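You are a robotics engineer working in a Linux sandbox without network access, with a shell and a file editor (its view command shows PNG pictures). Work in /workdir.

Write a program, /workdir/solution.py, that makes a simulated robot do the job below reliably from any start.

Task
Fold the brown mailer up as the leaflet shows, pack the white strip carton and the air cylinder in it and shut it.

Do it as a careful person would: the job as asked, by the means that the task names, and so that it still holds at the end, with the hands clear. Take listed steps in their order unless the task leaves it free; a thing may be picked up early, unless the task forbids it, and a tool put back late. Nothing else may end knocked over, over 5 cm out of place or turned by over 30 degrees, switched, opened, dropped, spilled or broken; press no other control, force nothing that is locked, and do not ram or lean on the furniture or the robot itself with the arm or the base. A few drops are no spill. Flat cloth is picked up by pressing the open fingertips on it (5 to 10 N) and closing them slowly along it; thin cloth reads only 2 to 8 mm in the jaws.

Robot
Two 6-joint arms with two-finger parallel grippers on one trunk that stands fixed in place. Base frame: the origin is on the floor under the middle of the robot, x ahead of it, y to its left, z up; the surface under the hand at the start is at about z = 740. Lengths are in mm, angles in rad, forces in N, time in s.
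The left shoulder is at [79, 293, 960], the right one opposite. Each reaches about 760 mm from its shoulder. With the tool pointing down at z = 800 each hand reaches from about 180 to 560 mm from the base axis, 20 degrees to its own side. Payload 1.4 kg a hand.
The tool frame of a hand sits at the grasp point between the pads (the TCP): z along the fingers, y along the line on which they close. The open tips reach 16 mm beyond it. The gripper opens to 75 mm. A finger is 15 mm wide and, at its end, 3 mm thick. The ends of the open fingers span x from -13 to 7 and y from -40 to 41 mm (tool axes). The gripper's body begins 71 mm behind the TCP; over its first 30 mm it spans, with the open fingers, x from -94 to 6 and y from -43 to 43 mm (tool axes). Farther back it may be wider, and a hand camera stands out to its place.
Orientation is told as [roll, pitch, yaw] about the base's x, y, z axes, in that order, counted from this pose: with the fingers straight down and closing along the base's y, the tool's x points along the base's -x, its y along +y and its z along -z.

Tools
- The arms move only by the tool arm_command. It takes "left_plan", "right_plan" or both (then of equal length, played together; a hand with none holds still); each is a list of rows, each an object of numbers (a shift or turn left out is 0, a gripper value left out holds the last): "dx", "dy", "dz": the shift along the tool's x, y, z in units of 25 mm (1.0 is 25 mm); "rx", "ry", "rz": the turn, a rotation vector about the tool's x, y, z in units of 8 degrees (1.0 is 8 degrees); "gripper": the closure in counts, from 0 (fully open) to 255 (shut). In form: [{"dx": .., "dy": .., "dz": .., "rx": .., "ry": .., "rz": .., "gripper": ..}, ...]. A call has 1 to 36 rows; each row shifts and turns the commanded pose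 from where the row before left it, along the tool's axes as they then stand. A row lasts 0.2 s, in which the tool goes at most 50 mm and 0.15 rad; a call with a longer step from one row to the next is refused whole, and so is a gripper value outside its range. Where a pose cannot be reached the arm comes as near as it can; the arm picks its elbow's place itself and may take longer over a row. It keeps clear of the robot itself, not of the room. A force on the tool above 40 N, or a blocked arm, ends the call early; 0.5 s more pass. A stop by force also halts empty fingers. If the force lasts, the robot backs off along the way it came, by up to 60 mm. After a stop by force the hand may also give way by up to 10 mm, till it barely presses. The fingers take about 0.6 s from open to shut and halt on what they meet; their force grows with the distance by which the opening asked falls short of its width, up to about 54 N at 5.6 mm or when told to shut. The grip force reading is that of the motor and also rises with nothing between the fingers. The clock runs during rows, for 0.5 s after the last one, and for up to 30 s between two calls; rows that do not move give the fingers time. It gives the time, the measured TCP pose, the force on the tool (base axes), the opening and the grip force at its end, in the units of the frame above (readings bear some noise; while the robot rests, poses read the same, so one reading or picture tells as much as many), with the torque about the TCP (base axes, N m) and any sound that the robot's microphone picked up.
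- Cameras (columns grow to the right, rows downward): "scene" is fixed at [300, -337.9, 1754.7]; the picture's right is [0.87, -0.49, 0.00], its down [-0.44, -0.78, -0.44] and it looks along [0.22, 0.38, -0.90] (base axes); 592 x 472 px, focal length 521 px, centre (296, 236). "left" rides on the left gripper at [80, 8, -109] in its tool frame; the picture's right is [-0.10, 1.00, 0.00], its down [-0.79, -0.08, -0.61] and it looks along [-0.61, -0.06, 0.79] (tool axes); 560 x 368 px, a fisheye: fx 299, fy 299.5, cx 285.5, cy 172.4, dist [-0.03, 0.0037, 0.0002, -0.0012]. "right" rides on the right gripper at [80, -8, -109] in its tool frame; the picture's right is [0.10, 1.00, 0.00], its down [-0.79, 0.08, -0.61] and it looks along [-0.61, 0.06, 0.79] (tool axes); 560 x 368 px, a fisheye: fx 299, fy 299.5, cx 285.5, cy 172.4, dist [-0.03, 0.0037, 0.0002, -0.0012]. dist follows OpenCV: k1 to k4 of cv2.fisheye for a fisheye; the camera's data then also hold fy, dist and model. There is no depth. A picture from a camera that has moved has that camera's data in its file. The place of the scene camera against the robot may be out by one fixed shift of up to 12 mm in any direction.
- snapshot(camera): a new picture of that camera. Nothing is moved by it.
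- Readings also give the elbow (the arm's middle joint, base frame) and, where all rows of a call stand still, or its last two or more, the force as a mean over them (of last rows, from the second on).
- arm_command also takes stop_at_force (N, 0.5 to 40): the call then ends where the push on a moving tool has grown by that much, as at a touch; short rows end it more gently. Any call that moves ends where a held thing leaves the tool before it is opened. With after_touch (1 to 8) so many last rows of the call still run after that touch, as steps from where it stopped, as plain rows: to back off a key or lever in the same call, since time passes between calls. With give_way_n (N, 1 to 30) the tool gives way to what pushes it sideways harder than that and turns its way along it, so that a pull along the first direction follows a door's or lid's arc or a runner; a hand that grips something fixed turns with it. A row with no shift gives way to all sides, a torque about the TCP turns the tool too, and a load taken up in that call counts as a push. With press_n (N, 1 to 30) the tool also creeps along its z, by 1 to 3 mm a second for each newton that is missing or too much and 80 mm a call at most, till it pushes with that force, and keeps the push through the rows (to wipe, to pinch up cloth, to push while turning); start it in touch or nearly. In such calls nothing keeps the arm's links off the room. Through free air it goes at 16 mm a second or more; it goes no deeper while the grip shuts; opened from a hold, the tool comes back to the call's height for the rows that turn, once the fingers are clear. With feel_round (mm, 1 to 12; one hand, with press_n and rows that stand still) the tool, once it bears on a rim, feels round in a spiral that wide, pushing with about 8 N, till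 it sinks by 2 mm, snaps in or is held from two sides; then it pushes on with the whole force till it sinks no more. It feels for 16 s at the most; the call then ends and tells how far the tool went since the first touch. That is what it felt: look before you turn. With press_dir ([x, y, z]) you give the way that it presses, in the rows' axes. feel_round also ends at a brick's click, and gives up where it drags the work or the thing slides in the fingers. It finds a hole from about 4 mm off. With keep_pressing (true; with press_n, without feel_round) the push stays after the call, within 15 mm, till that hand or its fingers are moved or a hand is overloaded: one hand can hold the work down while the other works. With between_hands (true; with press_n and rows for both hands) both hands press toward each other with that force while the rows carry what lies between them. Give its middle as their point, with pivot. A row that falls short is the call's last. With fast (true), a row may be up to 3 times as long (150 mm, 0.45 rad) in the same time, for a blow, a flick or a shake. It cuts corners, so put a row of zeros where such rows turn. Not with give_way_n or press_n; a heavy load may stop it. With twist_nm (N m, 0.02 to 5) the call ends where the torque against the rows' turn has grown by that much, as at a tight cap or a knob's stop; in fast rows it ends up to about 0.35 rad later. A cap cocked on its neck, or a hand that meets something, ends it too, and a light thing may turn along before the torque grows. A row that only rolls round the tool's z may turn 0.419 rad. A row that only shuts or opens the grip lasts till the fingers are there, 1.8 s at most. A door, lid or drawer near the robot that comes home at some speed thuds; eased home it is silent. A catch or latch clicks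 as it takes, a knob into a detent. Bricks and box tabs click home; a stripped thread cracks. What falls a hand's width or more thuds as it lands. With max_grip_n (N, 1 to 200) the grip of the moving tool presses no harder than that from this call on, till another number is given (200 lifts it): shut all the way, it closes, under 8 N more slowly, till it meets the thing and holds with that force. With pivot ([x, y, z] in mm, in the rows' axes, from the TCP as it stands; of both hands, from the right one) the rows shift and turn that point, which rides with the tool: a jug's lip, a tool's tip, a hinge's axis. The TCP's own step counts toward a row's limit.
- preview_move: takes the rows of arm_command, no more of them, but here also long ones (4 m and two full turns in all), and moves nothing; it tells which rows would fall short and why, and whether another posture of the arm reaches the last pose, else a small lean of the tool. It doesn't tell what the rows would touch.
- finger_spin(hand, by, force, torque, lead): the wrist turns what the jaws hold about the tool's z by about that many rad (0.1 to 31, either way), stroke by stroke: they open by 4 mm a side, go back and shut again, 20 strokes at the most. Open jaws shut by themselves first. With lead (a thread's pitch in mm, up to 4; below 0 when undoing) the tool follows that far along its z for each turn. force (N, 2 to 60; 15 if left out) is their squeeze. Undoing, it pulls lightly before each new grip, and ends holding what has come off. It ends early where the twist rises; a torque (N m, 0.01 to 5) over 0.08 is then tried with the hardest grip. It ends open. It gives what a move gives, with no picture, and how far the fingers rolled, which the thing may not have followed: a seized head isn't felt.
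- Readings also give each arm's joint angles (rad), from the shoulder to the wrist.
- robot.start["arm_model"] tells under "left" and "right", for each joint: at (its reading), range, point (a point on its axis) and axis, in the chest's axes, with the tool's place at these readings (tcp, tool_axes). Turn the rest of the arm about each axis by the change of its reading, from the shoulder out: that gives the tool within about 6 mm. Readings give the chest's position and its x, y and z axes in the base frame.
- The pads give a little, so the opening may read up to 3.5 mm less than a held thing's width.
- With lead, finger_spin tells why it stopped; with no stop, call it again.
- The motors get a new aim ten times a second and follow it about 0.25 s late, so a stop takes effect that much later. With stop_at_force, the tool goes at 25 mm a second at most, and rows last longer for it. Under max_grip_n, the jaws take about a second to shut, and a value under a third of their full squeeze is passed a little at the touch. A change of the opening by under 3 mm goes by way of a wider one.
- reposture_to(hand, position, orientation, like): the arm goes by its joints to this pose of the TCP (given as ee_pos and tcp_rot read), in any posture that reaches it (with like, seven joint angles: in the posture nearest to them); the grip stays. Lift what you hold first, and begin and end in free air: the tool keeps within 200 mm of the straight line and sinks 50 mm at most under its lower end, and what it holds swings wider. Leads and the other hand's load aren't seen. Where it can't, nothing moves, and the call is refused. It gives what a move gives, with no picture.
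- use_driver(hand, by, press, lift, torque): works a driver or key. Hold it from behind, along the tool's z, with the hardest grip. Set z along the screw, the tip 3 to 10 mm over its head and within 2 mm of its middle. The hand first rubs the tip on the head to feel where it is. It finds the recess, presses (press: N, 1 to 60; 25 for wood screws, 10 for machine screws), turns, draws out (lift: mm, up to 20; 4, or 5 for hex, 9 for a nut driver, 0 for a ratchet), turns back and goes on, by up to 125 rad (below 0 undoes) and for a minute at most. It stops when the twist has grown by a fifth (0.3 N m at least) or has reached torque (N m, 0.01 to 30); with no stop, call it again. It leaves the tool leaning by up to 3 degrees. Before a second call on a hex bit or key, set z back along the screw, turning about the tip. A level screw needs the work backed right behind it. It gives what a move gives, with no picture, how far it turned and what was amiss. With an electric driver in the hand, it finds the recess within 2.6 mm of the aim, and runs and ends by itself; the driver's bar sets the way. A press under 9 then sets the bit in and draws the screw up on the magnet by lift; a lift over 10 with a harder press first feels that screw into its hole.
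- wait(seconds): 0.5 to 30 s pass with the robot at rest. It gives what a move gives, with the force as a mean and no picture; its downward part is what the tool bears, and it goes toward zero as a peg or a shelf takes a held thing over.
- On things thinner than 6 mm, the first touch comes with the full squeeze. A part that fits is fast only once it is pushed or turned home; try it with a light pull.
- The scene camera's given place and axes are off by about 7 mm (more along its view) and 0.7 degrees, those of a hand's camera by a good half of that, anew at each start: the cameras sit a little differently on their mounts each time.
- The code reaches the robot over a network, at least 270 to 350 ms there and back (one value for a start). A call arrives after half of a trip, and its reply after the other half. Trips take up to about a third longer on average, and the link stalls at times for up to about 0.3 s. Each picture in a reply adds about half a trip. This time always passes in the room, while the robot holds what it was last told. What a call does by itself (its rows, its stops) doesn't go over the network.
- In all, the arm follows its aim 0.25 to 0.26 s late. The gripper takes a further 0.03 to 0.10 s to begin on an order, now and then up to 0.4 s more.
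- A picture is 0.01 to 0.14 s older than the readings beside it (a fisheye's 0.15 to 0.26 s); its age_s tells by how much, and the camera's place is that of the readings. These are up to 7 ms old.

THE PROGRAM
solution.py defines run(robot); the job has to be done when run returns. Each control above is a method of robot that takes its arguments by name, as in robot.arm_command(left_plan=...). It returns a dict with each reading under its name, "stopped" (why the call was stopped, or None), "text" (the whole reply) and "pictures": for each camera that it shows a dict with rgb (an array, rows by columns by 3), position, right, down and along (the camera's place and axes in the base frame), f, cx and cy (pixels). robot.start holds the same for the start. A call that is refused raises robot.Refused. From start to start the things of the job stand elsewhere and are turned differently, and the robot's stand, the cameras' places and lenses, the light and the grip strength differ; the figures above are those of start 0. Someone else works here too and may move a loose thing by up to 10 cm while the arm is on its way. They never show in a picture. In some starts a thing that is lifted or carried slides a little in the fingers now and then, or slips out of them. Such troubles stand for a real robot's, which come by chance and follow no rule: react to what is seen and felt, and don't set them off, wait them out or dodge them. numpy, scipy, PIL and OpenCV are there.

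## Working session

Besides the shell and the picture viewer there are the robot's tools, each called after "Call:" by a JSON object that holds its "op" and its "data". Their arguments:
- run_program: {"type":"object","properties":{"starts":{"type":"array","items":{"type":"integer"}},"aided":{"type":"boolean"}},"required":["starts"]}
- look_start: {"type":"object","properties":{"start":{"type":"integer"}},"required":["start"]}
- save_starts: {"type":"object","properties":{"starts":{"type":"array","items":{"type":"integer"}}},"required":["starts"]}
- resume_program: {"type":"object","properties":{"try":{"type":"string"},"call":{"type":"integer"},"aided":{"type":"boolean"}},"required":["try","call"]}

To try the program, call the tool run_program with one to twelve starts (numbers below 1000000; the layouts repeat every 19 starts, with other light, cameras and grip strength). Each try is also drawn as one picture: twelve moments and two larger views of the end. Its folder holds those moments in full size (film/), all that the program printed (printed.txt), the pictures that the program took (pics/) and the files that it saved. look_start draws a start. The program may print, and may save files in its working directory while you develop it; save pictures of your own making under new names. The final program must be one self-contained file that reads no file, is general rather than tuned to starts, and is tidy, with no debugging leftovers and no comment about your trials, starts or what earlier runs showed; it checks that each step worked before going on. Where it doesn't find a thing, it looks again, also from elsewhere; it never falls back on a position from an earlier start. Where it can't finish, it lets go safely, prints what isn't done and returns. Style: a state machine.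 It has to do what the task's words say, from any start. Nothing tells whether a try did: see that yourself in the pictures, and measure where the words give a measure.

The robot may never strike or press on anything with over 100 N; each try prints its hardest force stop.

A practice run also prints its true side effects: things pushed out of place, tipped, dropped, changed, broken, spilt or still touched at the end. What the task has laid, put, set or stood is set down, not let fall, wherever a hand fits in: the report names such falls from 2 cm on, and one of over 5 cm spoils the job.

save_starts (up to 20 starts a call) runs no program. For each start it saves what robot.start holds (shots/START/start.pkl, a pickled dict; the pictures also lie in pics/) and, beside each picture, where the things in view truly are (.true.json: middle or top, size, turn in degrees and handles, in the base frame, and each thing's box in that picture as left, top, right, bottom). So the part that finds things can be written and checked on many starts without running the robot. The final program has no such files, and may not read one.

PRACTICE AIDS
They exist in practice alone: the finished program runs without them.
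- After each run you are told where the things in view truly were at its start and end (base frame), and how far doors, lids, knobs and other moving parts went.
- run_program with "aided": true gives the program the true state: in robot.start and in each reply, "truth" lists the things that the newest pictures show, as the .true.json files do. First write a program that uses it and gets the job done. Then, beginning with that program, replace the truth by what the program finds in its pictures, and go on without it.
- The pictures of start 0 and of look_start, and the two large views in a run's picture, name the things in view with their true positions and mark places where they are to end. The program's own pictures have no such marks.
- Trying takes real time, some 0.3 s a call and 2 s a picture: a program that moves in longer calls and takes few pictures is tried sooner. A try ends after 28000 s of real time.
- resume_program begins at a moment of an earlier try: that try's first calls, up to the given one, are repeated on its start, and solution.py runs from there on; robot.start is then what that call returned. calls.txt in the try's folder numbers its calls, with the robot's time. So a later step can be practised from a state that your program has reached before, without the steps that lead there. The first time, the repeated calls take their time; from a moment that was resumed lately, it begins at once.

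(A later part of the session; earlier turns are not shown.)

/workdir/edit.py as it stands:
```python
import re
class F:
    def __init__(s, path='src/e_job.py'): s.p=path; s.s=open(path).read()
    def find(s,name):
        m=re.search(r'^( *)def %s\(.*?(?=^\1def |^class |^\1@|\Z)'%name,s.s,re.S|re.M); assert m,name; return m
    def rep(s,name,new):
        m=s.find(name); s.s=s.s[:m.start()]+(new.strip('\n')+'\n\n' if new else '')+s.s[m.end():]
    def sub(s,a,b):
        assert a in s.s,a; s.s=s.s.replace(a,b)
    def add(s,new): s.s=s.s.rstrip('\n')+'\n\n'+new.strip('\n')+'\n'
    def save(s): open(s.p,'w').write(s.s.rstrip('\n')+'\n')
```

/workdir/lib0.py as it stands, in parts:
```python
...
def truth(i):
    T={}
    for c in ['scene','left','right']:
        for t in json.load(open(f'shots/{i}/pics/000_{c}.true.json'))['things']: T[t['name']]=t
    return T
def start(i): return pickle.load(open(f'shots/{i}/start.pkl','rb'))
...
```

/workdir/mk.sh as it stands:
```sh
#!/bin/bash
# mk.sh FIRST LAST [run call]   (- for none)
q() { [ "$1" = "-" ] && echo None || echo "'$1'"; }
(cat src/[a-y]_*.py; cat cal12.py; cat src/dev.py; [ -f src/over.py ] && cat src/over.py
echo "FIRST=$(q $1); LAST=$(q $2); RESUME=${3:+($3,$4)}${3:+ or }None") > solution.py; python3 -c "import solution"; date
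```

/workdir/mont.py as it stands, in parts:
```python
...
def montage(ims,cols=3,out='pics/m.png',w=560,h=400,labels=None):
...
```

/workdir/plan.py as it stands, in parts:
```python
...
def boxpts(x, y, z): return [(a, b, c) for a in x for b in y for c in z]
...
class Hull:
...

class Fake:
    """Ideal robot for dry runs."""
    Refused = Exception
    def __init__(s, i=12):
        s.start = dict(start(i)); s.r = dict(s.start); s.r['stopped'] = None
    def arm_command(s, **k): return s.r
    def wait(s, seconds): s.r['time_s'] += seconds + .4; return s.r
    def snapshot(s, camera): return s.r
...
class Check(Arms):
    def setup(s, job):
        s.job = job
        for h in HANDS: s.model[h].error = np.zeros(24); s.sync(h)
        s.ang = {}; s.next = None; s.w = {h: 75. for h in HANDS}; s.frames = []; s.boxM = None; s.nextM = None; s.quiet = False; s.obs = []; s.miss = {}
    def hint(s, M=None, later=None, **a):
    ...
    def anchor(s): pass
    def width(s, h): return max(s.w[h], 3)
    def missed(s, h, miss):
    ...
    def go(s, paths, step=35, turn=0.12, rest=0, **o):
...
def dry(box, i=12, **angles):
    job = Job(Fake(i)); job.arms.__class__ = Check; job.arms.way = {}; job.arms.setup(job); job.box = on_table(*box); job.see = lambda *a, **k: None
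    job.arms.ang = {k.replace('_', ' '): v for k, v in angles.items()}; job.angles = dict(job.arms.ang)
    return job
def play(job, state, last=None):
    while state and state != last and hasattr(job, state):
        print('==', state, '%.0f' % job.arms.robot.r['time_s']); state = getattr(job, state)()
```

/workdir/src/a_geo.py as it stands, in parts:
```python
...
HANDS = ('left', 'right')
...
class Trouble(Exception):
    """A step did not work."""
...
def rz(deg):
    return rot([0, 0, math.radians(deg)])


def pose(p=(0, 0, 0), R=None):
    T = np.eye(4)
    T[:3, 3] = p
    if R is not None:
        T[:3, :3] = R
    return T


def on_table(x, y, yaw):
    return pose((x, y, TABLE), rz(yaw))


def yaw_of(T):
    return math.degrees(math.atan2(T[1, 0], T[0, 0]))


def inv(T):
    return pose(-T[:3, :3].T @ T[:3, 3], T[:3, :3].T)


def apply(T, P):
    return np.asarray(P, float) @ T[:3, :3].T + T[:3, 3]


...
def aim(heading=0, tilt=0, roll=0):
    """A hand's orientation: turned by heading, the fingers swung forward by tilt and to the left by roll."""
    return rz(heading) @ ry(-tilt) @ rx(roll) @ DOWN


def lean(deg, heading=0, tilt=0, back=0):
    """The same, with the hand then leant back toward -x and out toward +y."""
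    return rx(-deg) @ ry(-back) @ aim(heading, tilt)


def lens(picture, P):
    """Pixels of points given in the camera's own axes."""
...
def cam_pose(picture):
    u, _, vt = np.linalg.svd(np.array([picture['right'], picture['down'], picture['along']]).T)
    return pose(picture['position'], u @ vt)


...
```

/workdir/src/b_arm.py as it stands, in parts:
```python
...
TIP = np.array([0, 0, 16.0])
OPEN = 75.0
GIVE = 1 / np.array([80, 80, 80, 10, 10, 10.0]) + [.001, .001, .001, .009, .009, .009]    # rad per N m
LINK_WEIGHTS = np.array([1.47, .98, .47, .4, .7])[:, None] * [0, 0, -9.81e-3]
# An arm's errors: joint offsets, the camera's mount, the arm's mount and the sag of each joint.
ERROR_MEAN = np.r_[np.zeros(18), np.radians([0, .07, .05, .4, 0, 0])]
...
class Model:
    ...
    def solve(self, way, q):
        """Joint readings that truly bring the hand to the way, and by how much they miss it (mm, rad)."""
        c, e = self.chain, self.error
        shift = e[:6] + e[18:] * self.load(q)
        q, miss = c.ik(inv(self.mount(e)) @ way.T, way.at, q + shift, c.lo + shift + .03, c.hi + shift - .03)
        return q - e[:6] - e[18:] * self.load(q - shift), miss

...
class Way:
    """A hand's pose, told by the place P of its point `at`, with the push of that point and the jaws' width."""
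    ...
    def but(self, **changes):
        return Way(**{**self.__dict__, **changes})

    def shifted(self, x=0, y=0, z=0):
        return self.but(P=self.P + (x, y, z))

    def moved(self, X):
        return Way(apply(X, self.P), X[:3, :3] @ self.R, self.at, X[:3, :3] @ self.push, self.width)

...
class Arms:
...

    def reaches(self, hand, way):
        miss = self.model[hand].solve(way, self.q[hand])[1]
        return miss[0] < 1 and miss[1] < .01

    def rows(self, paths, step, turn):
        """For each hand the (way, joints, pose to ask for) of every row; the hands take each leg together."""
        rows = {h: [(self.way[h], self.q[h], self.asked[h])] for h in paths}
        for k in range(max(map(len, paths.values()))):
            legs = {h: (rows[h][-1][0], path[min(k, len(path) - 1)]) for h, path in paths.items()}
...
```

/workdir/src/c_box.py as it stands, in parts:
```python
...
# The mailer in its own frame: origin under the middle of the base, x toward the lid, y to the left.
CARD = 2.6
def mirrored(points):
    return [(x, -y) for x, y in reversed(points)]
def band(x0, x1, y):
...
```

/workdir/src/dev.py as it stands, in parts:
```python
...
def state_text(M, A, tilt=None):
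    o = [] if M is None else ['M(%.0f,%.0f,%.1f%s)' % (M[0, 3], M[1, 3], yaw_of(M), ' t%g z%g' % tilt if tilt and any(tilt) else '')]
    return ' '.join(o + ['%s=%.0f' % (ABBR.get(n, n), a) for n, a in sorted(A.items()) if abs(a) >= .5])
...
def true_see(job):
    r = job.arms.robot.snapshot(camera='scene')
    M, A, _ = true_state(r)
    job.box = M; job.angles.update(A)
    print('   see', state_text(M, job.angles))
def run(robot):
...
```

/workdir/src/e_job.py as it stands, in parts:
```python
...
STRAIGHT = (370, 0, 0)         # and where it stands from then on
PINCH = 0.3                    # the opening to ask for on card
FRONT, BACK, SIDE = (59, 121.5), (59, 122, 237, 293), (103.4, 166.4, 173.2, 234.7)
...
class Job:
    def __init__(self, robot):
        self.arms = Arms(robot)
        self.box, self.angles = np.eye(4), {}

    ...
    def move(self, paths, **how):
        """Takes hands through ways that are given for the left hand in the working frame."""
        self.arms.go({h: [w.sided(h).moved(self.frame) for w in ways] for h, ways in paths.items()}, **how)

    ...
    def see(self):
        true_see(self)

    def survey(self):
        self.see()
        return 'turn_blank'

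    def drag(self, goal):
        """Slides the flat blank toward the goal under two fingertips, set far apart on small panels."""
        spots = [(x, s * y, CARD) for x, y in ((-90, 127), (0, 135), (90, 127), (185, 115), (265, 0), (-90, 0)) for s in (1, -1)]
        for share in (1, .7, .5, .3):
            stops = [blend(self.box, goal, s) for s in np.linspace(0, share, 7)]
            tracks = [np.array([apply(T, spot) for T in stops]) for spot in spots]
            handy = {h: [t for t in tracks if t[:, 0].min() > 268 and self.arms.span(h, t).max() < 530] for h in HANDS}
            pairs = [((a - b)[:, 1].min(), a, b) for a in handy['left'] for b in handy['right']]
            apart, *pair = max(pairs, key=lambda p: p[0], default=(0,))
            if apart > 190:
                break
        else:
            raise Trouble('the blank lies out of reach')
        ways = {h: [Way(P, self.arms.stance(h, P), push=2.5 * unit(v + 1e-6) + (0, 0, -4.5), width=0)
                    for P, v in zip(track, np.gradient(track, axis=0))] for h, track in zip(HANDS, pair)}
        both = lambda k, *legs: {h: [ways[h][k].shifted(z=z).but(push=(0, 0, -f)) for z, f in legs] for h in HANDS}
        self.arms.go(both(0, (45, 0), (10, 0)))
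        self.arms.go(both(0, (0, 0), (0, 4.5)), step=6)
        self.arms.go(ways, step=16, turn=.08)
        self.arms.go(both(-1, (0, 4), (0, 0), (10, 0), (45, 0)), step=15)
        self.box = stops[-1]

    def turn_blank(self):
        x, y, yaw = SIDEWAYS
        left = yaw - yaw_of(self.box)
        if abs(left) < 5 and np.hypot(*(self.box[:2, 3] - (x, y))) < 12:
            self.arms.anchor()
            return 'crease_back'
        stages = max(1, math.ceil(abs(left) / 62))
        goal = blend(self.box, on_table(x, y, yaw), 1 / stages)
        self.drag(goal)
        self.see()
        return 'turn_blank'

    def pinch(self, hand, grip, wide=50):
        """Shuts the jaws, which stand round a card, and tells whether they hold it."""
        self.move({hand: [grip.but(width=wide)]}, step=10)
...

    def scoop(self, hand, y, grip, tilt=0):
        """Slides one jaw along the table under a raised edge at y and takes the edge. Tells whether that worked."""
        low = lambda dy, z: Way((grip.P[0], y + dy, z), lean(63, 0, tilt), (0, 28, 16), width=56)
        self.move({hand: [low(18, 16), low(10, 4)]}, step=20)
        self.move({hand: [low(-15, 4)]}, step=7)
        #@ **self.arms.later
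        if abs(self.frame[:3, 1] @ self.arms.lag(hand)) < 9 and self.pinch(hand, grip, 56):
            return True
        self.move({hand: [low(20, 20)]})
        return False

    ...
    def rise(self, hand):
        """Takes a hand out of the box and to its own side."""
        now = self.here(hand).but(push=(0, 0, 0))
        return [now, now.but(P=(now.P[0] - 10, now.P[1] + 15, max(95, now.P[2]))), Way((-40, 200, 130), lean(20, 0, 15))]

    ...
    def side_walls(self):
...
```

View /workdir/runs/045_start12/film.png

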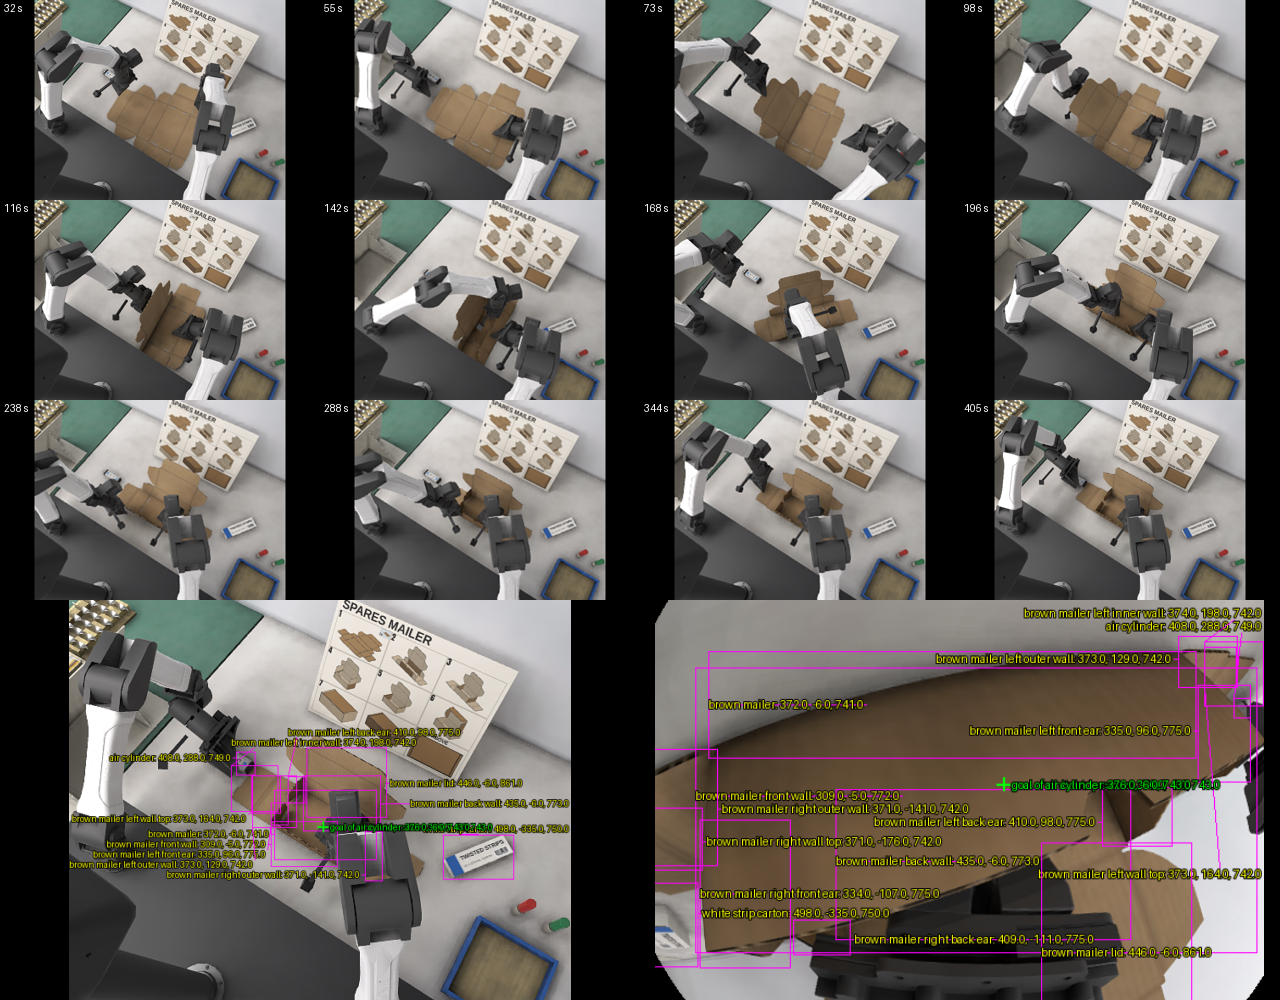

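```bash
cd /workdir; cat lib0.py; cat > /tmp/r.py <<'EOF'
import sys; sys.path.insert(0,'/workdir')
from plan import *
from mont import montage
ims=[]
for i in range(19):
    p=start(i)['pictures']['scene']; C=inv(cam_pose(p))
    xs=np.arange(800,50,-3.); ys=np.arange(620,-680,-3.)
    G=np.stack(np.broadcast_arrays(xs[:,None],ys[None,:],740.),-1)
    uv=lens(p,apply(C,G)).astype(np.float32)
    im=cv2.remap(p['rgb'],uv[...,0],uv[...,1],cv2.INTER_LINEAR)
    for x in (200,400,600): cv2.line(im,(0,int((800-x)/3)),(len(ys),int((800-x)/3)),(255,0,0),1)
    for y in (-400,-200,0,200,400): cv2.line(im,(int((620-y)/3),0),(int((620-y)/3),len(xs)),(255,0,0),1)
    ims.append(im)
montage(ims,4,w=434,h=250,labels=[str(i) for i in range(19)])
for i in range(19):
    T=truth(i); print(i,[(t['name'][:14],[round(v) for v in t.get('centre',t.get('top',[0]))],round(t.get('yaw',0)),t.get('size')) for t in (T.values() if isinstance(T,dict) else T) if 'mailer ' not in t['name'] and t['name']!='brown mailer'])
EOF
python3 /tmp/r.py
```

```text
import json,pickle,numpy as np, cv2
def truth(i):
    T={}
    for c in ['scene','left','right']:
        for t in json.load(open(f'shots/{i}/pics/000_{c}.true.json'))['things']: T[t['name']]=t
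    return T
def start(i): return pickle.load(open(f'shots/{i}/start.pkl','rb'))
def project(p,P):
    P=np.asarray(P,float); d=P-np.array(p['position'])
    x=d@np.array(p['right']);y=d@np.array(p['down']);z=d@np.array(p['along'])
    if p.get('model')=='fisheye':
        r=np.hypot(x,y); th=np.arctan2(r,z); k=p['dist']; t2=th*th
        td=th*(1+t2*(k[0]+t2*(k[1]+t2*(k[2]+t2*k[3]))))
        s=td/np.maximum(r,1e-9)
        return np.stack([p['cx']+p['f']*x*s,p['cy']+p['fy']*y*s],-1)
    return np.stack([p['cx']+p['f']*x/z,p['cy']+p['f']*y/z],-1)
0 [('white strip ca', [627, -292, 750], -51, [150.0, 45.0, 20.0]), ('air cylinder', [553, 355, 749], -72, [113.0, 32.0, 19.0]), ('green plug gau', [532, -478, 782], -90, [21.0, 21.0, 85.0]), ('red plug gauge', [532, -408, 782], -90, [22.0, 22.0, 85.0]), ('yellow oil bot', [562, -552, 790], -90, [30.0, 30.0, 100.0])]
1 [('white strip ca', [562, -358, 750], 16, [150.0, 45.0, 20.0]), ('air cylinder', [551, 249, 749], 42, [113.0, 32.0, 19.0]), ('leaflet', [345, 561, 873], 180, [420.0, 193.0, 265.0]), ('red plug gauge', [532, -508, 782], -90, [22.0, 22.0, 85.0]), ('green plug gau', [532, -578, 782], -90, [21.0, 21.0, 85.0]), ('yellow oil bot', [562, -652, 790], -90, [30.0, 30.0, 100.0])]
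2 [('white strip ca', [532, -256, 750], -169, [150.0, 45.0, 20.0]), ('air cylinder', [354, 269, 749], 126, [113.0, 32.0, 19.0]), ('green plug gau', [432, -578, 782], -90, [21.0, 21.0, 85.0]), ('red plug gauge', [432, -508, 782], -90, [22.0, 22.0, 85.0]), ('yellow oil bot', [462, -652, 790], -90, [30.0, 30.0, 100.0])]
3 [('white strip ca', [496, -216, 750], -76, [150.0, 45.0, 20.0]), ('air cylinder', [275, 361, 751], -19, [113.0, 32.0, 19.0]), ('red plug gauge', [432, -408, 782], -90, [22.0, 22.0, 85.0]), ('green plug gau', [432, -478, 782], -90, [21.0, 21.0, 85.0]), ('yellow oil bot', [462, -552, 790], -90, [30.0, 30.0, 100.0])]
4 [('white strip ca', [517, -266, 752], -74, [150.0, 45.0, 20.0]), ('air cylinder', [358, 289, 749], -55, [113.0, 32.0, 19.0]), ('green plug gau', [382, -528, 782], -90, [21.0, 21.0, 85.0]), ('yellow oil bot', [412, -602, 790], -90, [30.0, 30.0, 100.0]), ('red plug gauge', [382, -458, 782], -90, [22.0, 22.0, 85.0])]
5 [('white strip ca', [568, -300, 752], 80, [150.0, 45.0, 20.0]), ('air cylinder', [364, 274, 749], 88, [113.0, 32.0, 19.0]), ('red plug gauge', [532, -508, 782], -90, [22.0, 22.0, 85.0]), ('green plug gau', [532, -578, 782], -90, [21.0, 21.0, 85.0])]
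6 [('white strip ca', [429, -245, 750], -133, [150.0, 45.0, 20.0]), ('air cylinder', [419, 320, 752], -64, [113.0, 32.0, 19.0])]
7 [('white strip ca', [551, -316, 750], -77, [150.0, 45.0, 20.0]), ('air cylinder', [547, 252, 749], 75, [113.0, 32.0, 19.0]), ('leaflet', [245, 561, 873], 180, [420.0, 193.0, 265.0]), ('red plug gauge', [432, -508, 782], -90, [22.0, 22.0, 85.0]), ('green plug gau', [432, -578, 782], -90, [21.0, 21.0, 85.0]), ('yellow oil bot', [462, -652, 790], -90, [30.0, 30.0, 100.0]), ('tabbed strip', [528, 841, 770], -90, [142.0, 18.0, 24.0])]
8 [('white strip ca', [686, -251, 750], -177, [150.0, 45.0, 20.0]), ('air cylinder', [616, 219, 749], -121, [113.0, 32.0, 19.0]), ('leaflet', [345, 611, 873], 180, [420.0, 193.0, 265.0]), ('red plug gauge', [532, -458, 782], -90, [22.0, 22.0, 85.0])]
9 [('white strip ca', [575, -217, 752], 112, [150.0, 45.0, 20.0]), ('air cylinder', [496, 403, 749], 145, [113.0, 32.0, 19.0]), ('leaflet', [345, 661, 873], 180, [420.0, 193.0, 265.0]), ('red plug gauge', [532, -408, 782], -90, [22.0, 22.0, 85.0]), ('green plug gau', [532, -478, 782], -90, [21.0, 21.0, 85.0]), ('yellow oil bot', [562, -552, 790], -90, [30.0, 30.0, 100.0])]
10 [('white strip ca', [613, -381, 750], 14, [150.0, 45.0, 20.0]), ('air cylinder', [569, 239, 749], 120, [113.0, 32.0, 19.0]), ('leaflet', [345, 511, 873], 180, [420.0, 193.0, 265.0]), ('red plug gauge', [532, -558, 782], -90, [22.0, 22.0, 85.0])]
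11 [('white strip ca', [460, -418, 750], 128, [150.0, 45.0, 20.0]), ('air cylinder', [467, 251, 749], 15, [113.0, 32.0, 19.0]), ('leaflet', [345, 511, 873], 180, [420.0, 193.0, 265.0])]
12 [('white strip ca', [498, -335, 750], -36, [150.0, 45.0, 20.0]), ('air cylinder', [407, 323, 749], 85, [113.0, 32.0, 19.0]), ('green plug gau', [432, -528, 782], -90, [21.0, 21.0, 85.0]), ('red plug gauge', [432, -458, 782], -90, [22.0, 22.0, 85.0]), ('yellow oil bot', [462, -602, 790], -90, [30.0, 30.0, 100.0])]
13 [('white strip ca', [483, -280, 750], -22, [150.0, 45.0, 20.0]), ('air cylinder', [222, 322, 749], -94, [113.0, 32.0, 19.0])]
14 [('white strip ca', [688, -392, 750], 51, [150.0, 45.0, 20.0]), ('air cylinder', [419, 340, 749], -118, [113.0, 32.0, 19.0]), ('red plug gauge', [532, -508, 782], -90, [22.0, 22.0, 85.0]), ('green plug gau', [532, -578, 782], -90, [21.0, 21.0, 85.0])]
15 [('white strip ca', [493, -311, 750], 63, [150.0, 45.0, 20.0]), ('air cylinder', [455, 320, 749], 66, [113.0, 32.0, 19.0]), ('leaflet', [295, 611, 873], 180, [420.0, 193.0, 265.0]), ('red plug gauge', [482, -458, 782], -90, [22.0, 22.0, 85.0]), ('green plug gau', [482, -528, 782], -90, [21.0, 21.0, 85.0]), ('yellow oil bot', [512, -602, 790], -90, [30.0, 30.0, 100.0])]
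16 [('white strip ca', [549, -312, 750], -122, [150.0, 45.0, 20.0]), ('air cylinder', [518, 346, 749], -21, [113.0, 32.0, 19.0]), ('leaflet', [295, 561, 873], 180, [420.0, 193.0, 265.0]), ('red plug gauge', [482, -508, 782], -90, [22.0, 22.0, 85.0]), ('green plug gau', [482, -578, 782], -90, [21.0, 21.0, 85.0])]
17 [('white strip ca', [450, -396, 750], 138, [150.0, 45.0, 20.0]), ('air cylinder', [353, 300, 749], 133, [113.0, 32.0, 19.0]), ('green plug gau', [432, -578, 782], -90, [21.0, 21.0, 85.0]), ('red plug gauge', [432, -508, 782], -90, [22.0, 22.0, 85.0]), ('yellow oil bot', [462, -652, 790], -90, [30.0, 30.0, 100.0])]
18 [('white strip ca', [615, -351, 750], -3, [150.0, 45.0, 20.0]), ('air cylinder', [395, 284, 751], 98, [113.0, 32.0, 19.0])]
```

View /workdir/pics/m.png

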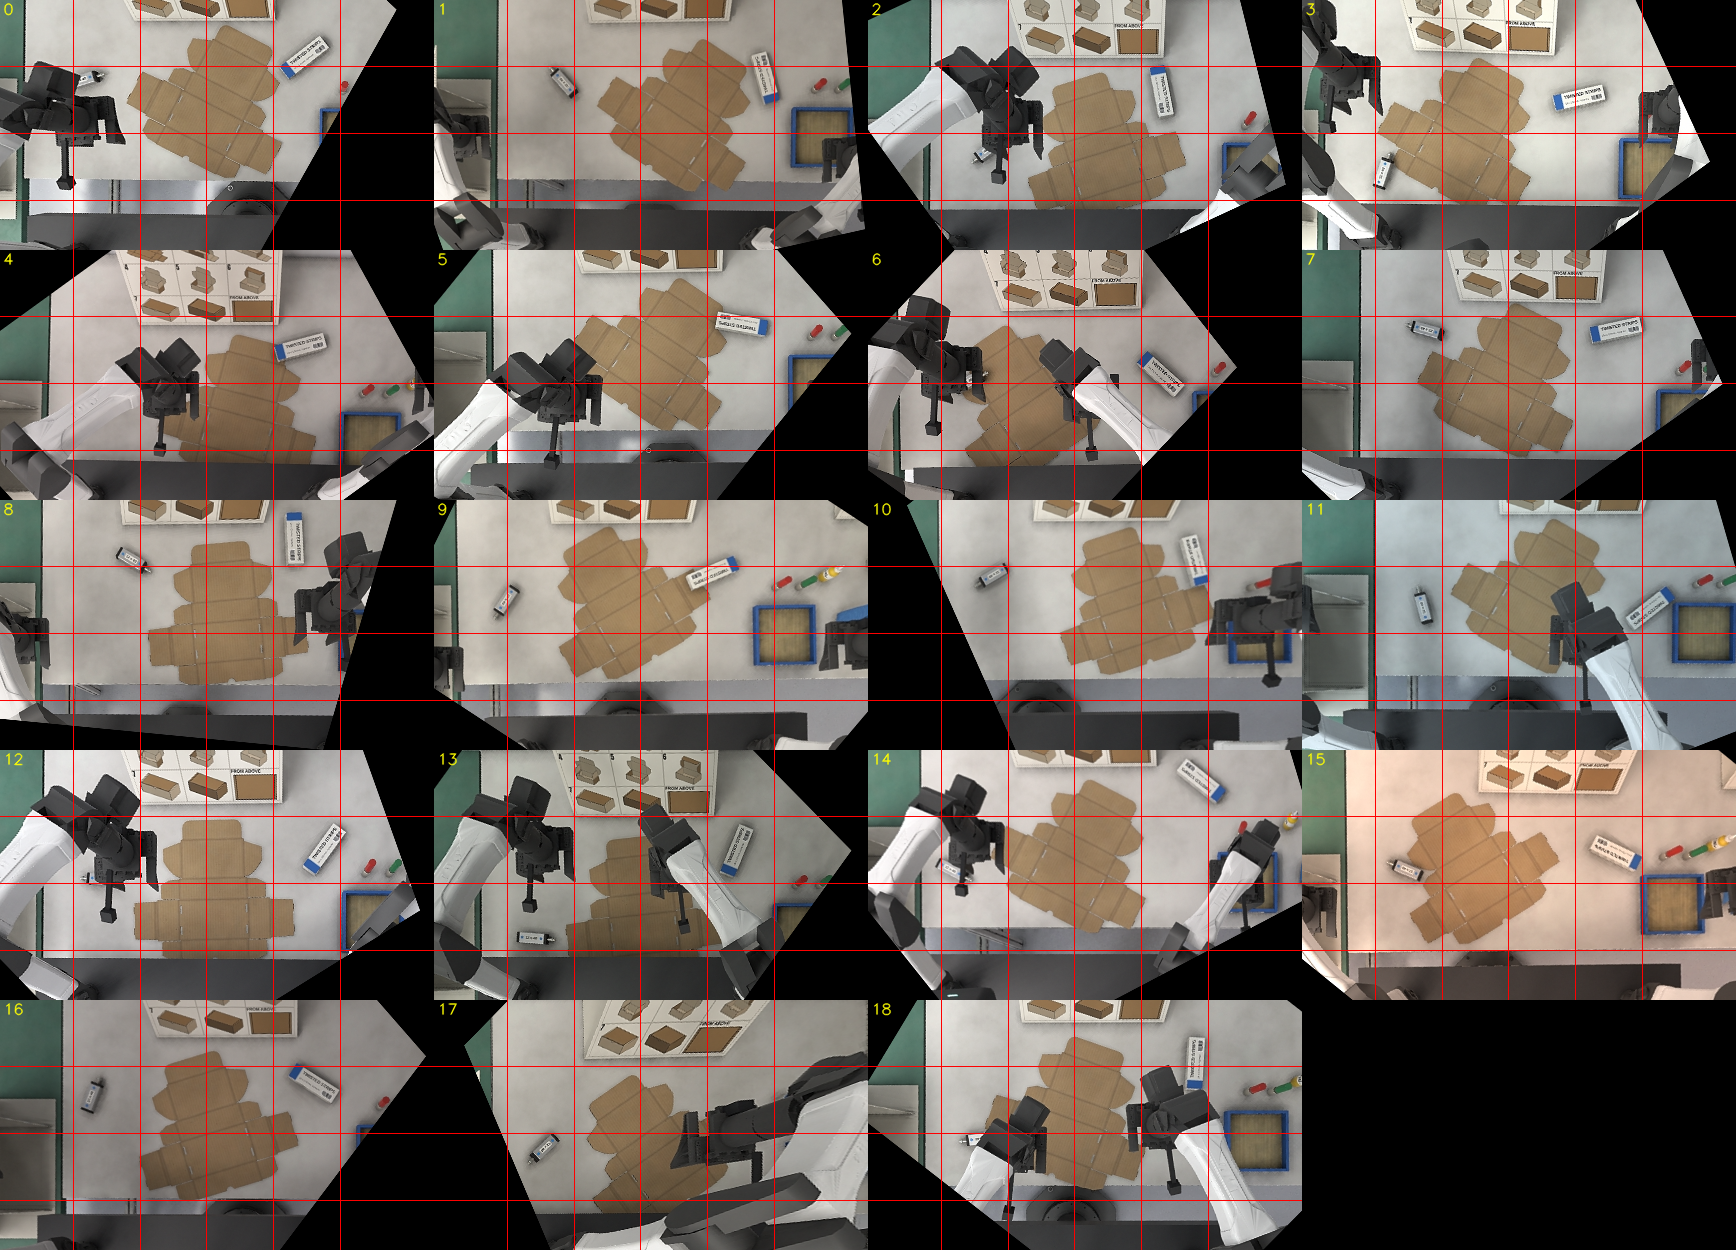

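```bash
cd /workdir; python3 -c "
from lib0 import *
from mont import montage
montage([start(11)['pictures']['scene']['rgb'],start(11)['pictures']['left']['rgb'],start(10)['pictures']['scene']['rgb'],start(9)['pictures']['right']['rgb'],start(9)['pictures']['scene']['rgb'],start(10)['pictures']['left']['rgb']],3,w=592,h=472)
for i in (11,10,9): print(start(i)['left_ee_pos'],start(i)['right_ee_pos'],start(i)['pictures']['scene']['position'])
print(truth(11)['leaflet'])"
```

```text
[361.4, 479.7, 972.2] [290.7, -164.8, 1017.6] [ 272.9  -48.8 1840. ]
[304.5, 395.8, 1022.9] [348.5, -330.6, 951.0] [ 293.6  244.7 1740.6]
[245.9, 487.2, 950.1] [276.2, -442.4, 987.0] [ 232.4  112.1 1829.2]
{'name': 'leaflet', 'centre': [345.0, 511.0, 873.0], 'size': [420.0, 193.0, 265.0], 'yaw': 180.0, 'tilt': 0, 'foot_top_z': [740.0, 1005.0], 'box': [508, 11, 599, 330]}
```

View /workdir/pics/m.png

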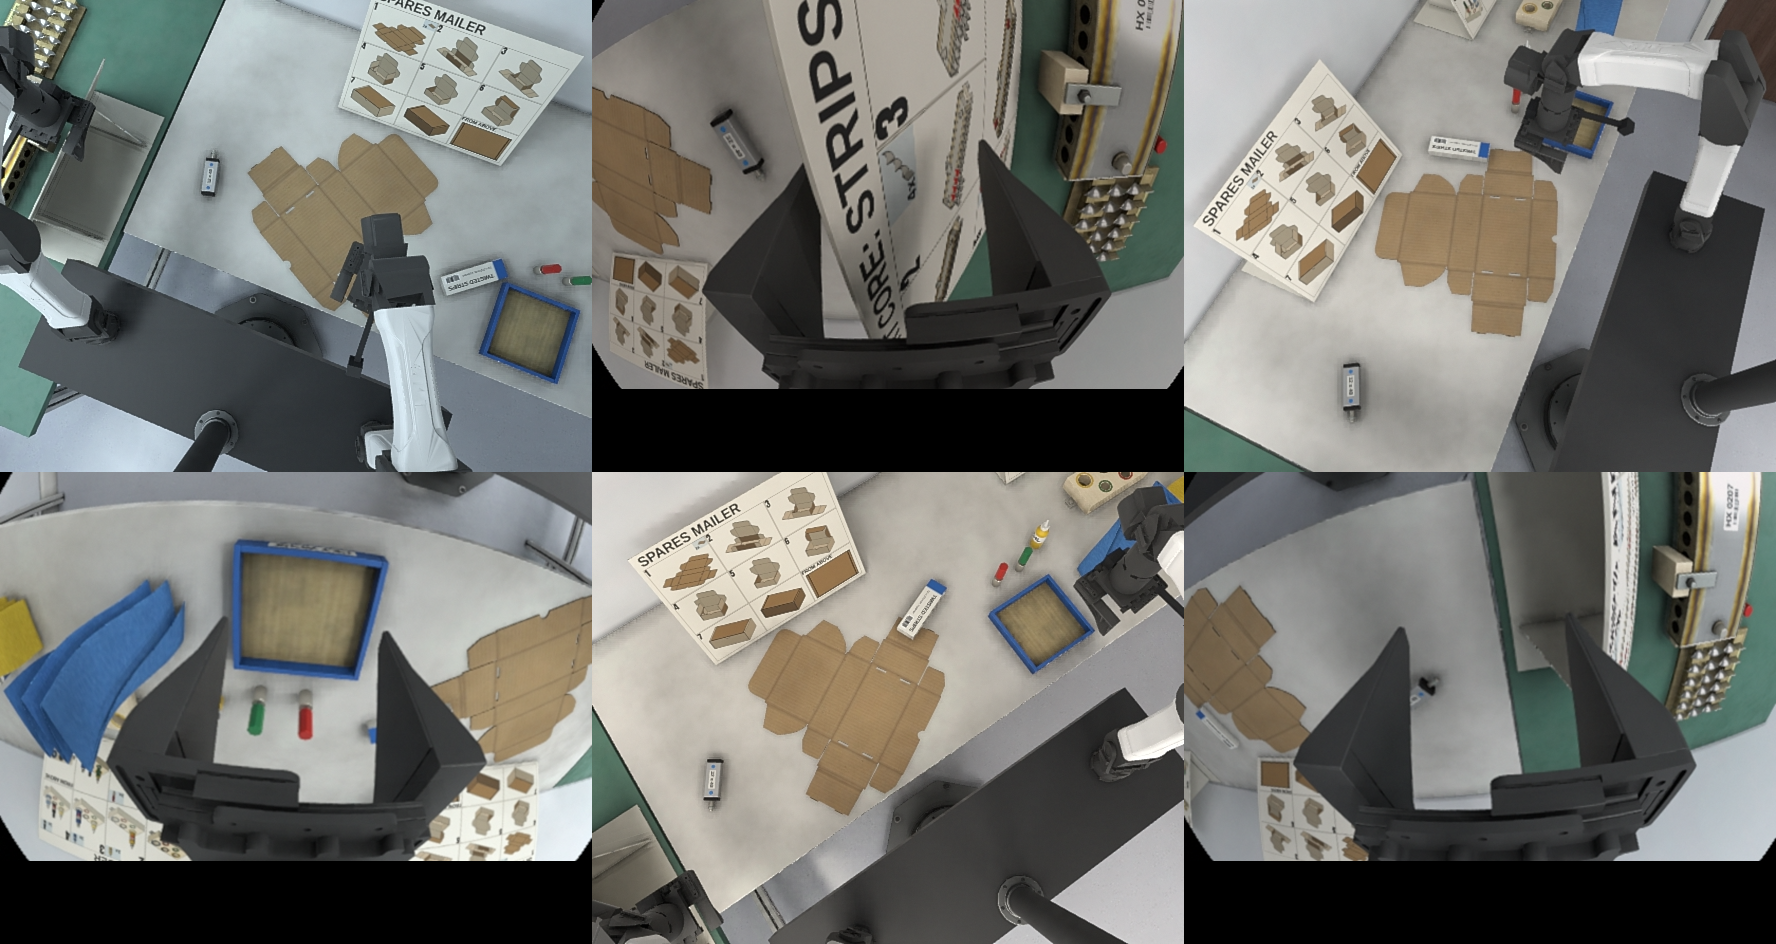

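```bash
cd /workdir; cat > /tmp/e.py <<'EOF'
from edit import F
f=F()
f.sub("PINCH = 0.3 ","PARKS = {'carton': (555, -300, 0), 'cylinder': (535, 320, 90)}\nPINCH = 0.3 ")
f.sub("self.box, self.angles = np.eye(4), {}","self.box, self.angles, self.items = np.eye(4), {}, {}")
f.sub("lean(63, 0, tilt), (0, 28, 16), width=56)","lean(54), (0, 28, 16), width=56)")
f.sub("def scoop(self, hand, y, grip, tilt=0):","def scoop(self, hand, y, grip):")
f.rep('survey','''
    def survey(self):
        self.see()
        return 'clear_table'

    def holds(self, hand, name, goals):
        """The best grip on an item (in its own frame) with which the hand can set it at one of the goals."""
        options = [(abs(shift) + abs(tilt), heading, shift, tilt) for heading in (0, 180)
                   for shift in (0, -20, 20, -40, 40) for tilt in (0, 15, -15, 30, -30, 42) if abs(shift) < ITEMS[name][0] / 3]
        for _, heading, shift, tilt in sorted(options):
            grip = Way((shift, 0, 7), aim(heading, tilt))
            fits = lambda T: self.arms.reaches(hand, grip.moved(T)) and self.arms.reaches(hand, grip.moved(T).shifted(z=85))
            if fits(self.items[name]):
                for goal in goals:
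                    for T in (goal, goal @ pose(R=rz(180))):
                        if fits(T):
                            return grip, T
        return None, None

    def transfer(self, name, goal, height, room=30):
        """Picks an item up and sets it down at the goal. The jaws open by `room` there."""
        hand, width = ITEM_HAND[name], ITEMS[name][1]
        grip, goal = self.holds(hand, name, [goal])
        if grip is None:
            raise Trouble(f'the {name} lies out of reach')
        start, end = grip.moved(self.items[name]), grip.moved(goal)
        self.arms.go({hand: [start.shifted(z=85).but(width=OPEN)]})
        self.arms.go({hand: [start.shifted(z=25), start]}, step=20, rest=1)
        self.arms.go({hand: [start.but(width=0)]}, rest=3, max_grip_n=30)
        if abs(self.arms.width(hand) - width) > 6:
            raise Trouble(f'the {name} was not caught')
        self.arms.go({hand: [start.shifted(z=height), end.shifted(z=height)]}, step=30)
        self.arms.go({hand: [end.shifted(z=12), end.but(push=(0, 0, -2))]}, step=12, rest=1)
        self.arms.go({hand: [end.but(width=width + room)]}, rest=2, max_grip_n=200)
        self.arms.go({hand: [end.shifted(z=30), end.shifted(z=95)]}, step=20)
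        self.items[name] = goal

    def clear_table(self):
        for name, place in PARKS.items():
            self.transfer(name, on_table(*place), 35)
        self.move({h: [Way((300, 220, 900), aim())] for h in HANDS}) if 0 else None
        self.see()
        return 'turn_blank'
''')
f.sub("        self.move({h: [Way((300, 220, 900), aim())] for h in HANDS}) if 0 else None\n","")
f.add('''
    def pack(self):
        self.transfer('carton', self.box @ pose((3, 0, CARD), rz(90)), 85, 9)
        shove = lambda x, z, f=0: Way((x, 0, z), lean(0, -90, 0, 8), push=(f, 0, 0), width=0)
        self.move({'right': [shove(-28, 90), shove(-30, 12)]}, step=20)
        self.move({'right': [shove(7, 12, .5)]}, step=8, rest=1)
        self.move({'right': [shove(-8, 14), shove(-10, 95)] + self.rise('right')[2:]}, step=25)
        self.see()
        self.transfer('cylinder', self.box @ pose((-17, 0, CARD), rz(90)), 85, 8)
        self.move({'left': self.rise('left')})
        self.see()
        return 'wings'
''')
f.save()
f=F('src/c_box.py'); f.sub("CARD = 2.6","CARD = 2.6\nITEMS = {'carton': (150, 45, 20), 'cylinder': (113, 32, 19)}\nITEM_HAND = {'carton': 'right', 'cylinder': 'left'}"); f.save()
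f=F('src/b_arm.py')
f.rep('reaches','''
    def reaches(self, hand, way):
        """Whether the hand gets there with some travel left in each joint, and clear of the robot's shoulders."""
        model = self.model[hand]
        q, miss = model.solve(way, model.chain.q0 * 0 + EASY_JOINTS)
        spare = np.minimum(q - model.chain.lo, model.chain.hi - q).min()
        return miss[0] < 1 and miss[1] < .01 and spare > .12 and apply(way.T, HAND_CORNERS)[:, 0].min() > SHOULDERS
''')
f.sub("model.chain.q0 * 0 + EASY_JOINTS","EASY_JOINTS")
f.sub("OPEN = 75.0","OPEN = 75.0\nEASY_JOINTS = np.array([0, .5, 1.5, 1.1, 1.57, 0])\nHAND_CORNERS = [(x, y, z) for x, ys, z in ((96, 18, -117), (-94, 44, -56), (6, 44, -82), (-45, 30, -190)) for y in (ys, -ys)]\nSHOULDERS = 172                # how far forward the robot's shoulder beam comes, with a margin")
f.save()
f=F('src/dev.py')
f.sub("    print('   see', state_text(M, job.angles))","""    for t in r['truth']:
        n = {'white strip carton': 'carton', 'air cylinder': 'cylinder'}.get(t['name'])
        if n: job.items[n] = pose((*t['centre'][:2], t['centre'][2] - ITEMS[n][2] / 2), rz(t['yaw']))
    print('   see', state_text(M, job.angles), *['%s(%.0f,%.0f,%.0f,%.0f)' % (n[:3], *apply(inv(M), T[:3, 3]), yaw_of(inv(M) @ T)) for n, T in job.items.items() if np.linalg.norm((T - M)[:3, 3]) < 130])""")
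f.save()
f=F('plan.py')
f.sub("s.obs = [];","s.obs = OBS;")
f.sub("class Fake:","""OBS = [(Hull(p, n, 15), np.eye(4)) for n, p in dict(tray=boxpts((150, 470), (-520, -340), (740, 778)), gauges=boxpts((370, 545), (-600, -397), (740, 825)),
    board=[(x, y, z) for x in (135, 555) for y, z in ((600, 740), (610, 740), (478, 1005), (486, 1005))],
    leaflet=[(x, y, z) for y in (-260, 270) for x, z in ((580, 740), (780, 740), (700, 1005))]).items()]
class Fake:""")
f.sub("return max(s.w[h], 3)","return getattr(s, 'fake_width', {}).get(h) or max(s.w[h], 3)")
f.sub("job.angles = dict(job.arms.ang)","job.angles = dict(job.arms.ang)\n    for n, t in (('carton', 'white strip carton'), ('cylinder', 'air cylinder')): t = truth(i)[t]; job.items[n] = on_table(*t['centre'][:2], t['yaw'])")
f.save()
EOF
python3 /tmp/e.py; cat > p1.py <<'EOF'
from plan import *
j=dry((335,-60,90)); j.arms.fake_width=dict(left=32,right=45)
for i in range(19):
    k=dry((335,-60,90),i)
    o=[]
    for n,h in ITEM_HAND.items():
        g,T=k.holds(h,n,[on_table(*PARKS[n])]); o.append(None if g is None else (g.P[0],round(math.degrees(math.asin(abs(g.R[0,2]))))))
    print(i,o,end='; ')
j.clear_table(); j.arms.fake_width={}
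play(j,'crease_back','side_walls'); j.side_walls(); j.arms.fake_width=dict(left=32,right=45); j.pack()
EOF
python3 p1.py | grep -v "^....... .\{13\}r-box=..\?(body/front)$"; ./mk.sh - pack
```

```text
0 [(np.float64(0.0), 30), (np.float64(0.0), 0)]; 1 [(np.float64(0.0), 15), (np.float64(0.0), 15)]; 2 [(np.float64(0.0), 15), (np.float64(0.0), 0)]; 3 [(np.float64(0.0), 15), (np.float64(0.0), 0)]; 4 [(np.float64(0.0), 15), (np.float64(0.0), 0)]; 5 [(np.float64(0.0), 15), (np.float64(0.0), 0)]; 6 [(np.float64(0.0), 15), (np.float64(0.0), 0)]; 7 [(np.float64(0.0), 15), (np.float64(0.0), 0)]; 8 [(np.float64(0.0), 42), (np.float64(0.0), 30)]; 9 [(np.float64(0.0), 30), (np.float64(0.0), 0)]; 10 [(np.float64(0.0), 30), (np.float64(0.0), 15)]; 11 [(np.float64(0.0), 15), (np.float64(0.0), 0)]; 12 [(np.float64(0.0), 15), (np.float64(0.0), 0)]; 13 [(np.float64(0.0), 15), (np.float64(0.0), 0)]; 14 [None, (np.float64(0.0), 0)]; 15 [(np.float64(0.0), 15), (np.float64(0.0), 0)]; 16 [(np.float64(0.0), 15), (np.float64(0.0), 0)]; 17 [(np.float64(0.0), 15), (np.float64(0.0), 0)]; 18 [(np.float64(0.0), 30), (np.float64(0.0), 0)];  0   2.7 transfer:7   r-obs=19(tip-/gauges)
 1   4.8 transfer:8   r-obs=-14(finger-/gauges)
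 2   6.5 transfer:9   r-obs=4(finger-/gauges)
 3   9.0 transfer:12  r-obs=12(body/leaflet)
 4  10.7 transfer:13  r-obs=-1(body/leaflet)
 5  12.2 transfer:14  r-obs=-1(body/leaflet)
 6  14.3 transfer:15  r-obs=5(body/leaflet)
 7  17.8 transfer:7   l-q4=0.14
== crease_back 29
21  53.2 take_edge:15 l-obs=16(fore/board)
== crease_front 68
28  70.5 crease_fr:4  r-obs=13(yawmotor/gauges)
29  73.6 crease_fr:6  r-obs=13(yawmotor/gauges)
32  78.5 pinch:2      r-obs=-10(yawmotor/tray)
33  79.8 pinch:3      r-obs=-10(yawmotor/tray)
34  81.7 crease_fr:10 r-obs=-10(yawmotor/tray)
35  84.0 crease_fr:13 r-obs=-4(yawmotor/tray)
36  87.1 crease_fr:16 r-obs=8(yawmotor/gauges)
== back_wall 87
38  91.5 pin_from_:3  r-box=-2(body/front)
39  93.8 back_wall:4  r-box=-2(body/front) l-jump=0.38
40  97.1 back_wall:6  r-box=-2(body/front)
41  99.2 back_wall:8  r-box=-2(body/front)
42 110.5 back_wall:12 r-box=-2(body/front)
== front_wall 110
43 116.2 front_wal:3  r-box=2(body/front) r-obs=2(yawmotor/gauges)
44 118.5 front_wal:6  r-obs=2(yawmotor/gauges)
45 121.2 front_wal:9  r-obs=6(yawmotor/gauges)
46 123.9 front_wal:11 r-bar=18(cam/bar)
47 126.2 front_wal:13 hands=18(body/finger+) l-box=6(finger-/front) r-bar=18(cam/bar)
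48 137.3 front_wal:17 hands=22(body/finger+) r-bar=18(cam/bar)
== turn_back 137
== ears 168
66 185.5 front_ear:7  r-box=2(finger+/right front ear)
68 197.9 back_ear:3   r-obs=5(yawmotor/leaflet) r-jump=0.30
69 200.4 back_ear:5   r-obs=8(yawmotor/leaflet)
70 203.1 back_ear:7   r-box=-0(body/right wing)
71 213.0 back_ear:11  r-jump=0.30
77 230.0 front_ear:7  l-box=2(finger-/left front ear)
79 242.4 back_ear:3   l-obs=0(yawmotor/leaflet) l-jump=0.30
80 244.9 back_ear:5   l-obs=7(yawmotor/leaflet)
81 247.6 back_ear:7   l-box=-0(body/left wing)
82 257.5 back_ear:11  l-jump=0.30
83 260.6 nudge_wal:4  l-box=1(finger-/left wing) l-obs=-13(yawmotor/leaflet) MISS left (0, 1) l-q4=0.03 l-jump=0.32
84 263.3 nudge_wal:6  l-box=2(finger-/left wing) l-obs=-5(yawmotor/leaflet) r-box=5(body/lid)
85 265.6 nudge_wal:8  l-obs=16(yawmotor/leaflet) l-q4=0.05
86 269.9 nudge_wal:11 l-bar=19(cam/bar) l-q4=0.05 l-jump=0.33
87 272.0 nudge_wal:13 l-bar=25(cam/bar) r-box=2(body/front)
88 273.9 nudge_wal:15 r-box=4(body/front)
94 289.5 take_edge:15 l-obs=18(fore/board)
97 294.6 pinch:2      l-jump=0.34
102 311.7 crease_si:14 l-box=-1(finger-/left inner)
103 318.2 crease_si:18 l-box=6(finger-/left inner)
110 335.9 roll_side:11 l-box=2(finger+/left front ear)
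111 337.8 roll_side:14 l-box=-6(finger-/left inner)
112 339.7 roll_side:16 l-box=-7(finger-/left inner)
113 341.4 roll_side:17 l-box=4(finger-/left inner)
121 360.8 take_edge:12 r-obs=18(body/tray)
122 363.5 take_edge:14 r-obs=-14(yawmotor/gauges)
123 365.4 take_edge:15 r-obs=-42(yawmotor/gauges)
124 367.1 scoop:3      r-obs=-42(yawmotor/gauges)
125 368.8 scoop:4      r-obs=-1(yawmotor/gauges)
126 370.5 pinch:2      r-obs=8(body/tray) r-jump=0.34
127 371.8 pinch:3      r-obs=8(body/tray)
131 387.6 crease_si:14 r-box=-1(finger+/right inner)
132 394.1 crease_si:18 r-box=6(finger+/right inner)
139 411.8 roll_side:11 r-box=2(finger-/right front ear)
140 413.7 roll_side:14 r-box=-6(finger+/right inner)
141 415.6 roll_side:16 r-box=-7(finger+/right inner)
142 417.3 roll_side:17 r-box=4(finger+/right inner)
146 426.7 transfer:8   r-obs=-1(body/leaflet)
147 428.4 transfer:9   r-obs=-1(body/leaflet)
148 432.7 transfer:12  r-box=-12(body/flap) r-obs=10(body/leaflet)
149 435.4 transfer:13  r-box=-4(yawmotor/flap)
150 436.9 transfer:14  r-box=-4(yawmotor/flap)
151 439.0 transfer:15  r-box=-4(yawmotor/flap)
152 441.3 pack:3       r-box=5(finger+/front)
158 463.9 transfer:12  l-tab=-9(yawmotor) l-box=-13(body/left inner) MISS left (44, 94) l-q6=0.03 l-jump=0.33
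159 466.6 transfer:13  l-tab=-82(yawmotor) l-box=-13(body/left front ear) MISS left (13, 130) l-q6=0.03
160 468.1 transfer:14  l-tab=-82(yawmotor) l-box=-13(body/left inner) MISS left (13, 128) l-q6=0.03
161 470.2 transfer:15  l-tab=-67(yawmotor) l-box=-13(body/left front ear) MISS left (13, 132) l-q6=0.03
162 474.3 pack:8       l-bar=12(motor/bar) l-box=-9(wrist/left wing) MISS left (28, 131) l-q6=0.03
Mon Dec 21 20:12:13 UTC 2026
```

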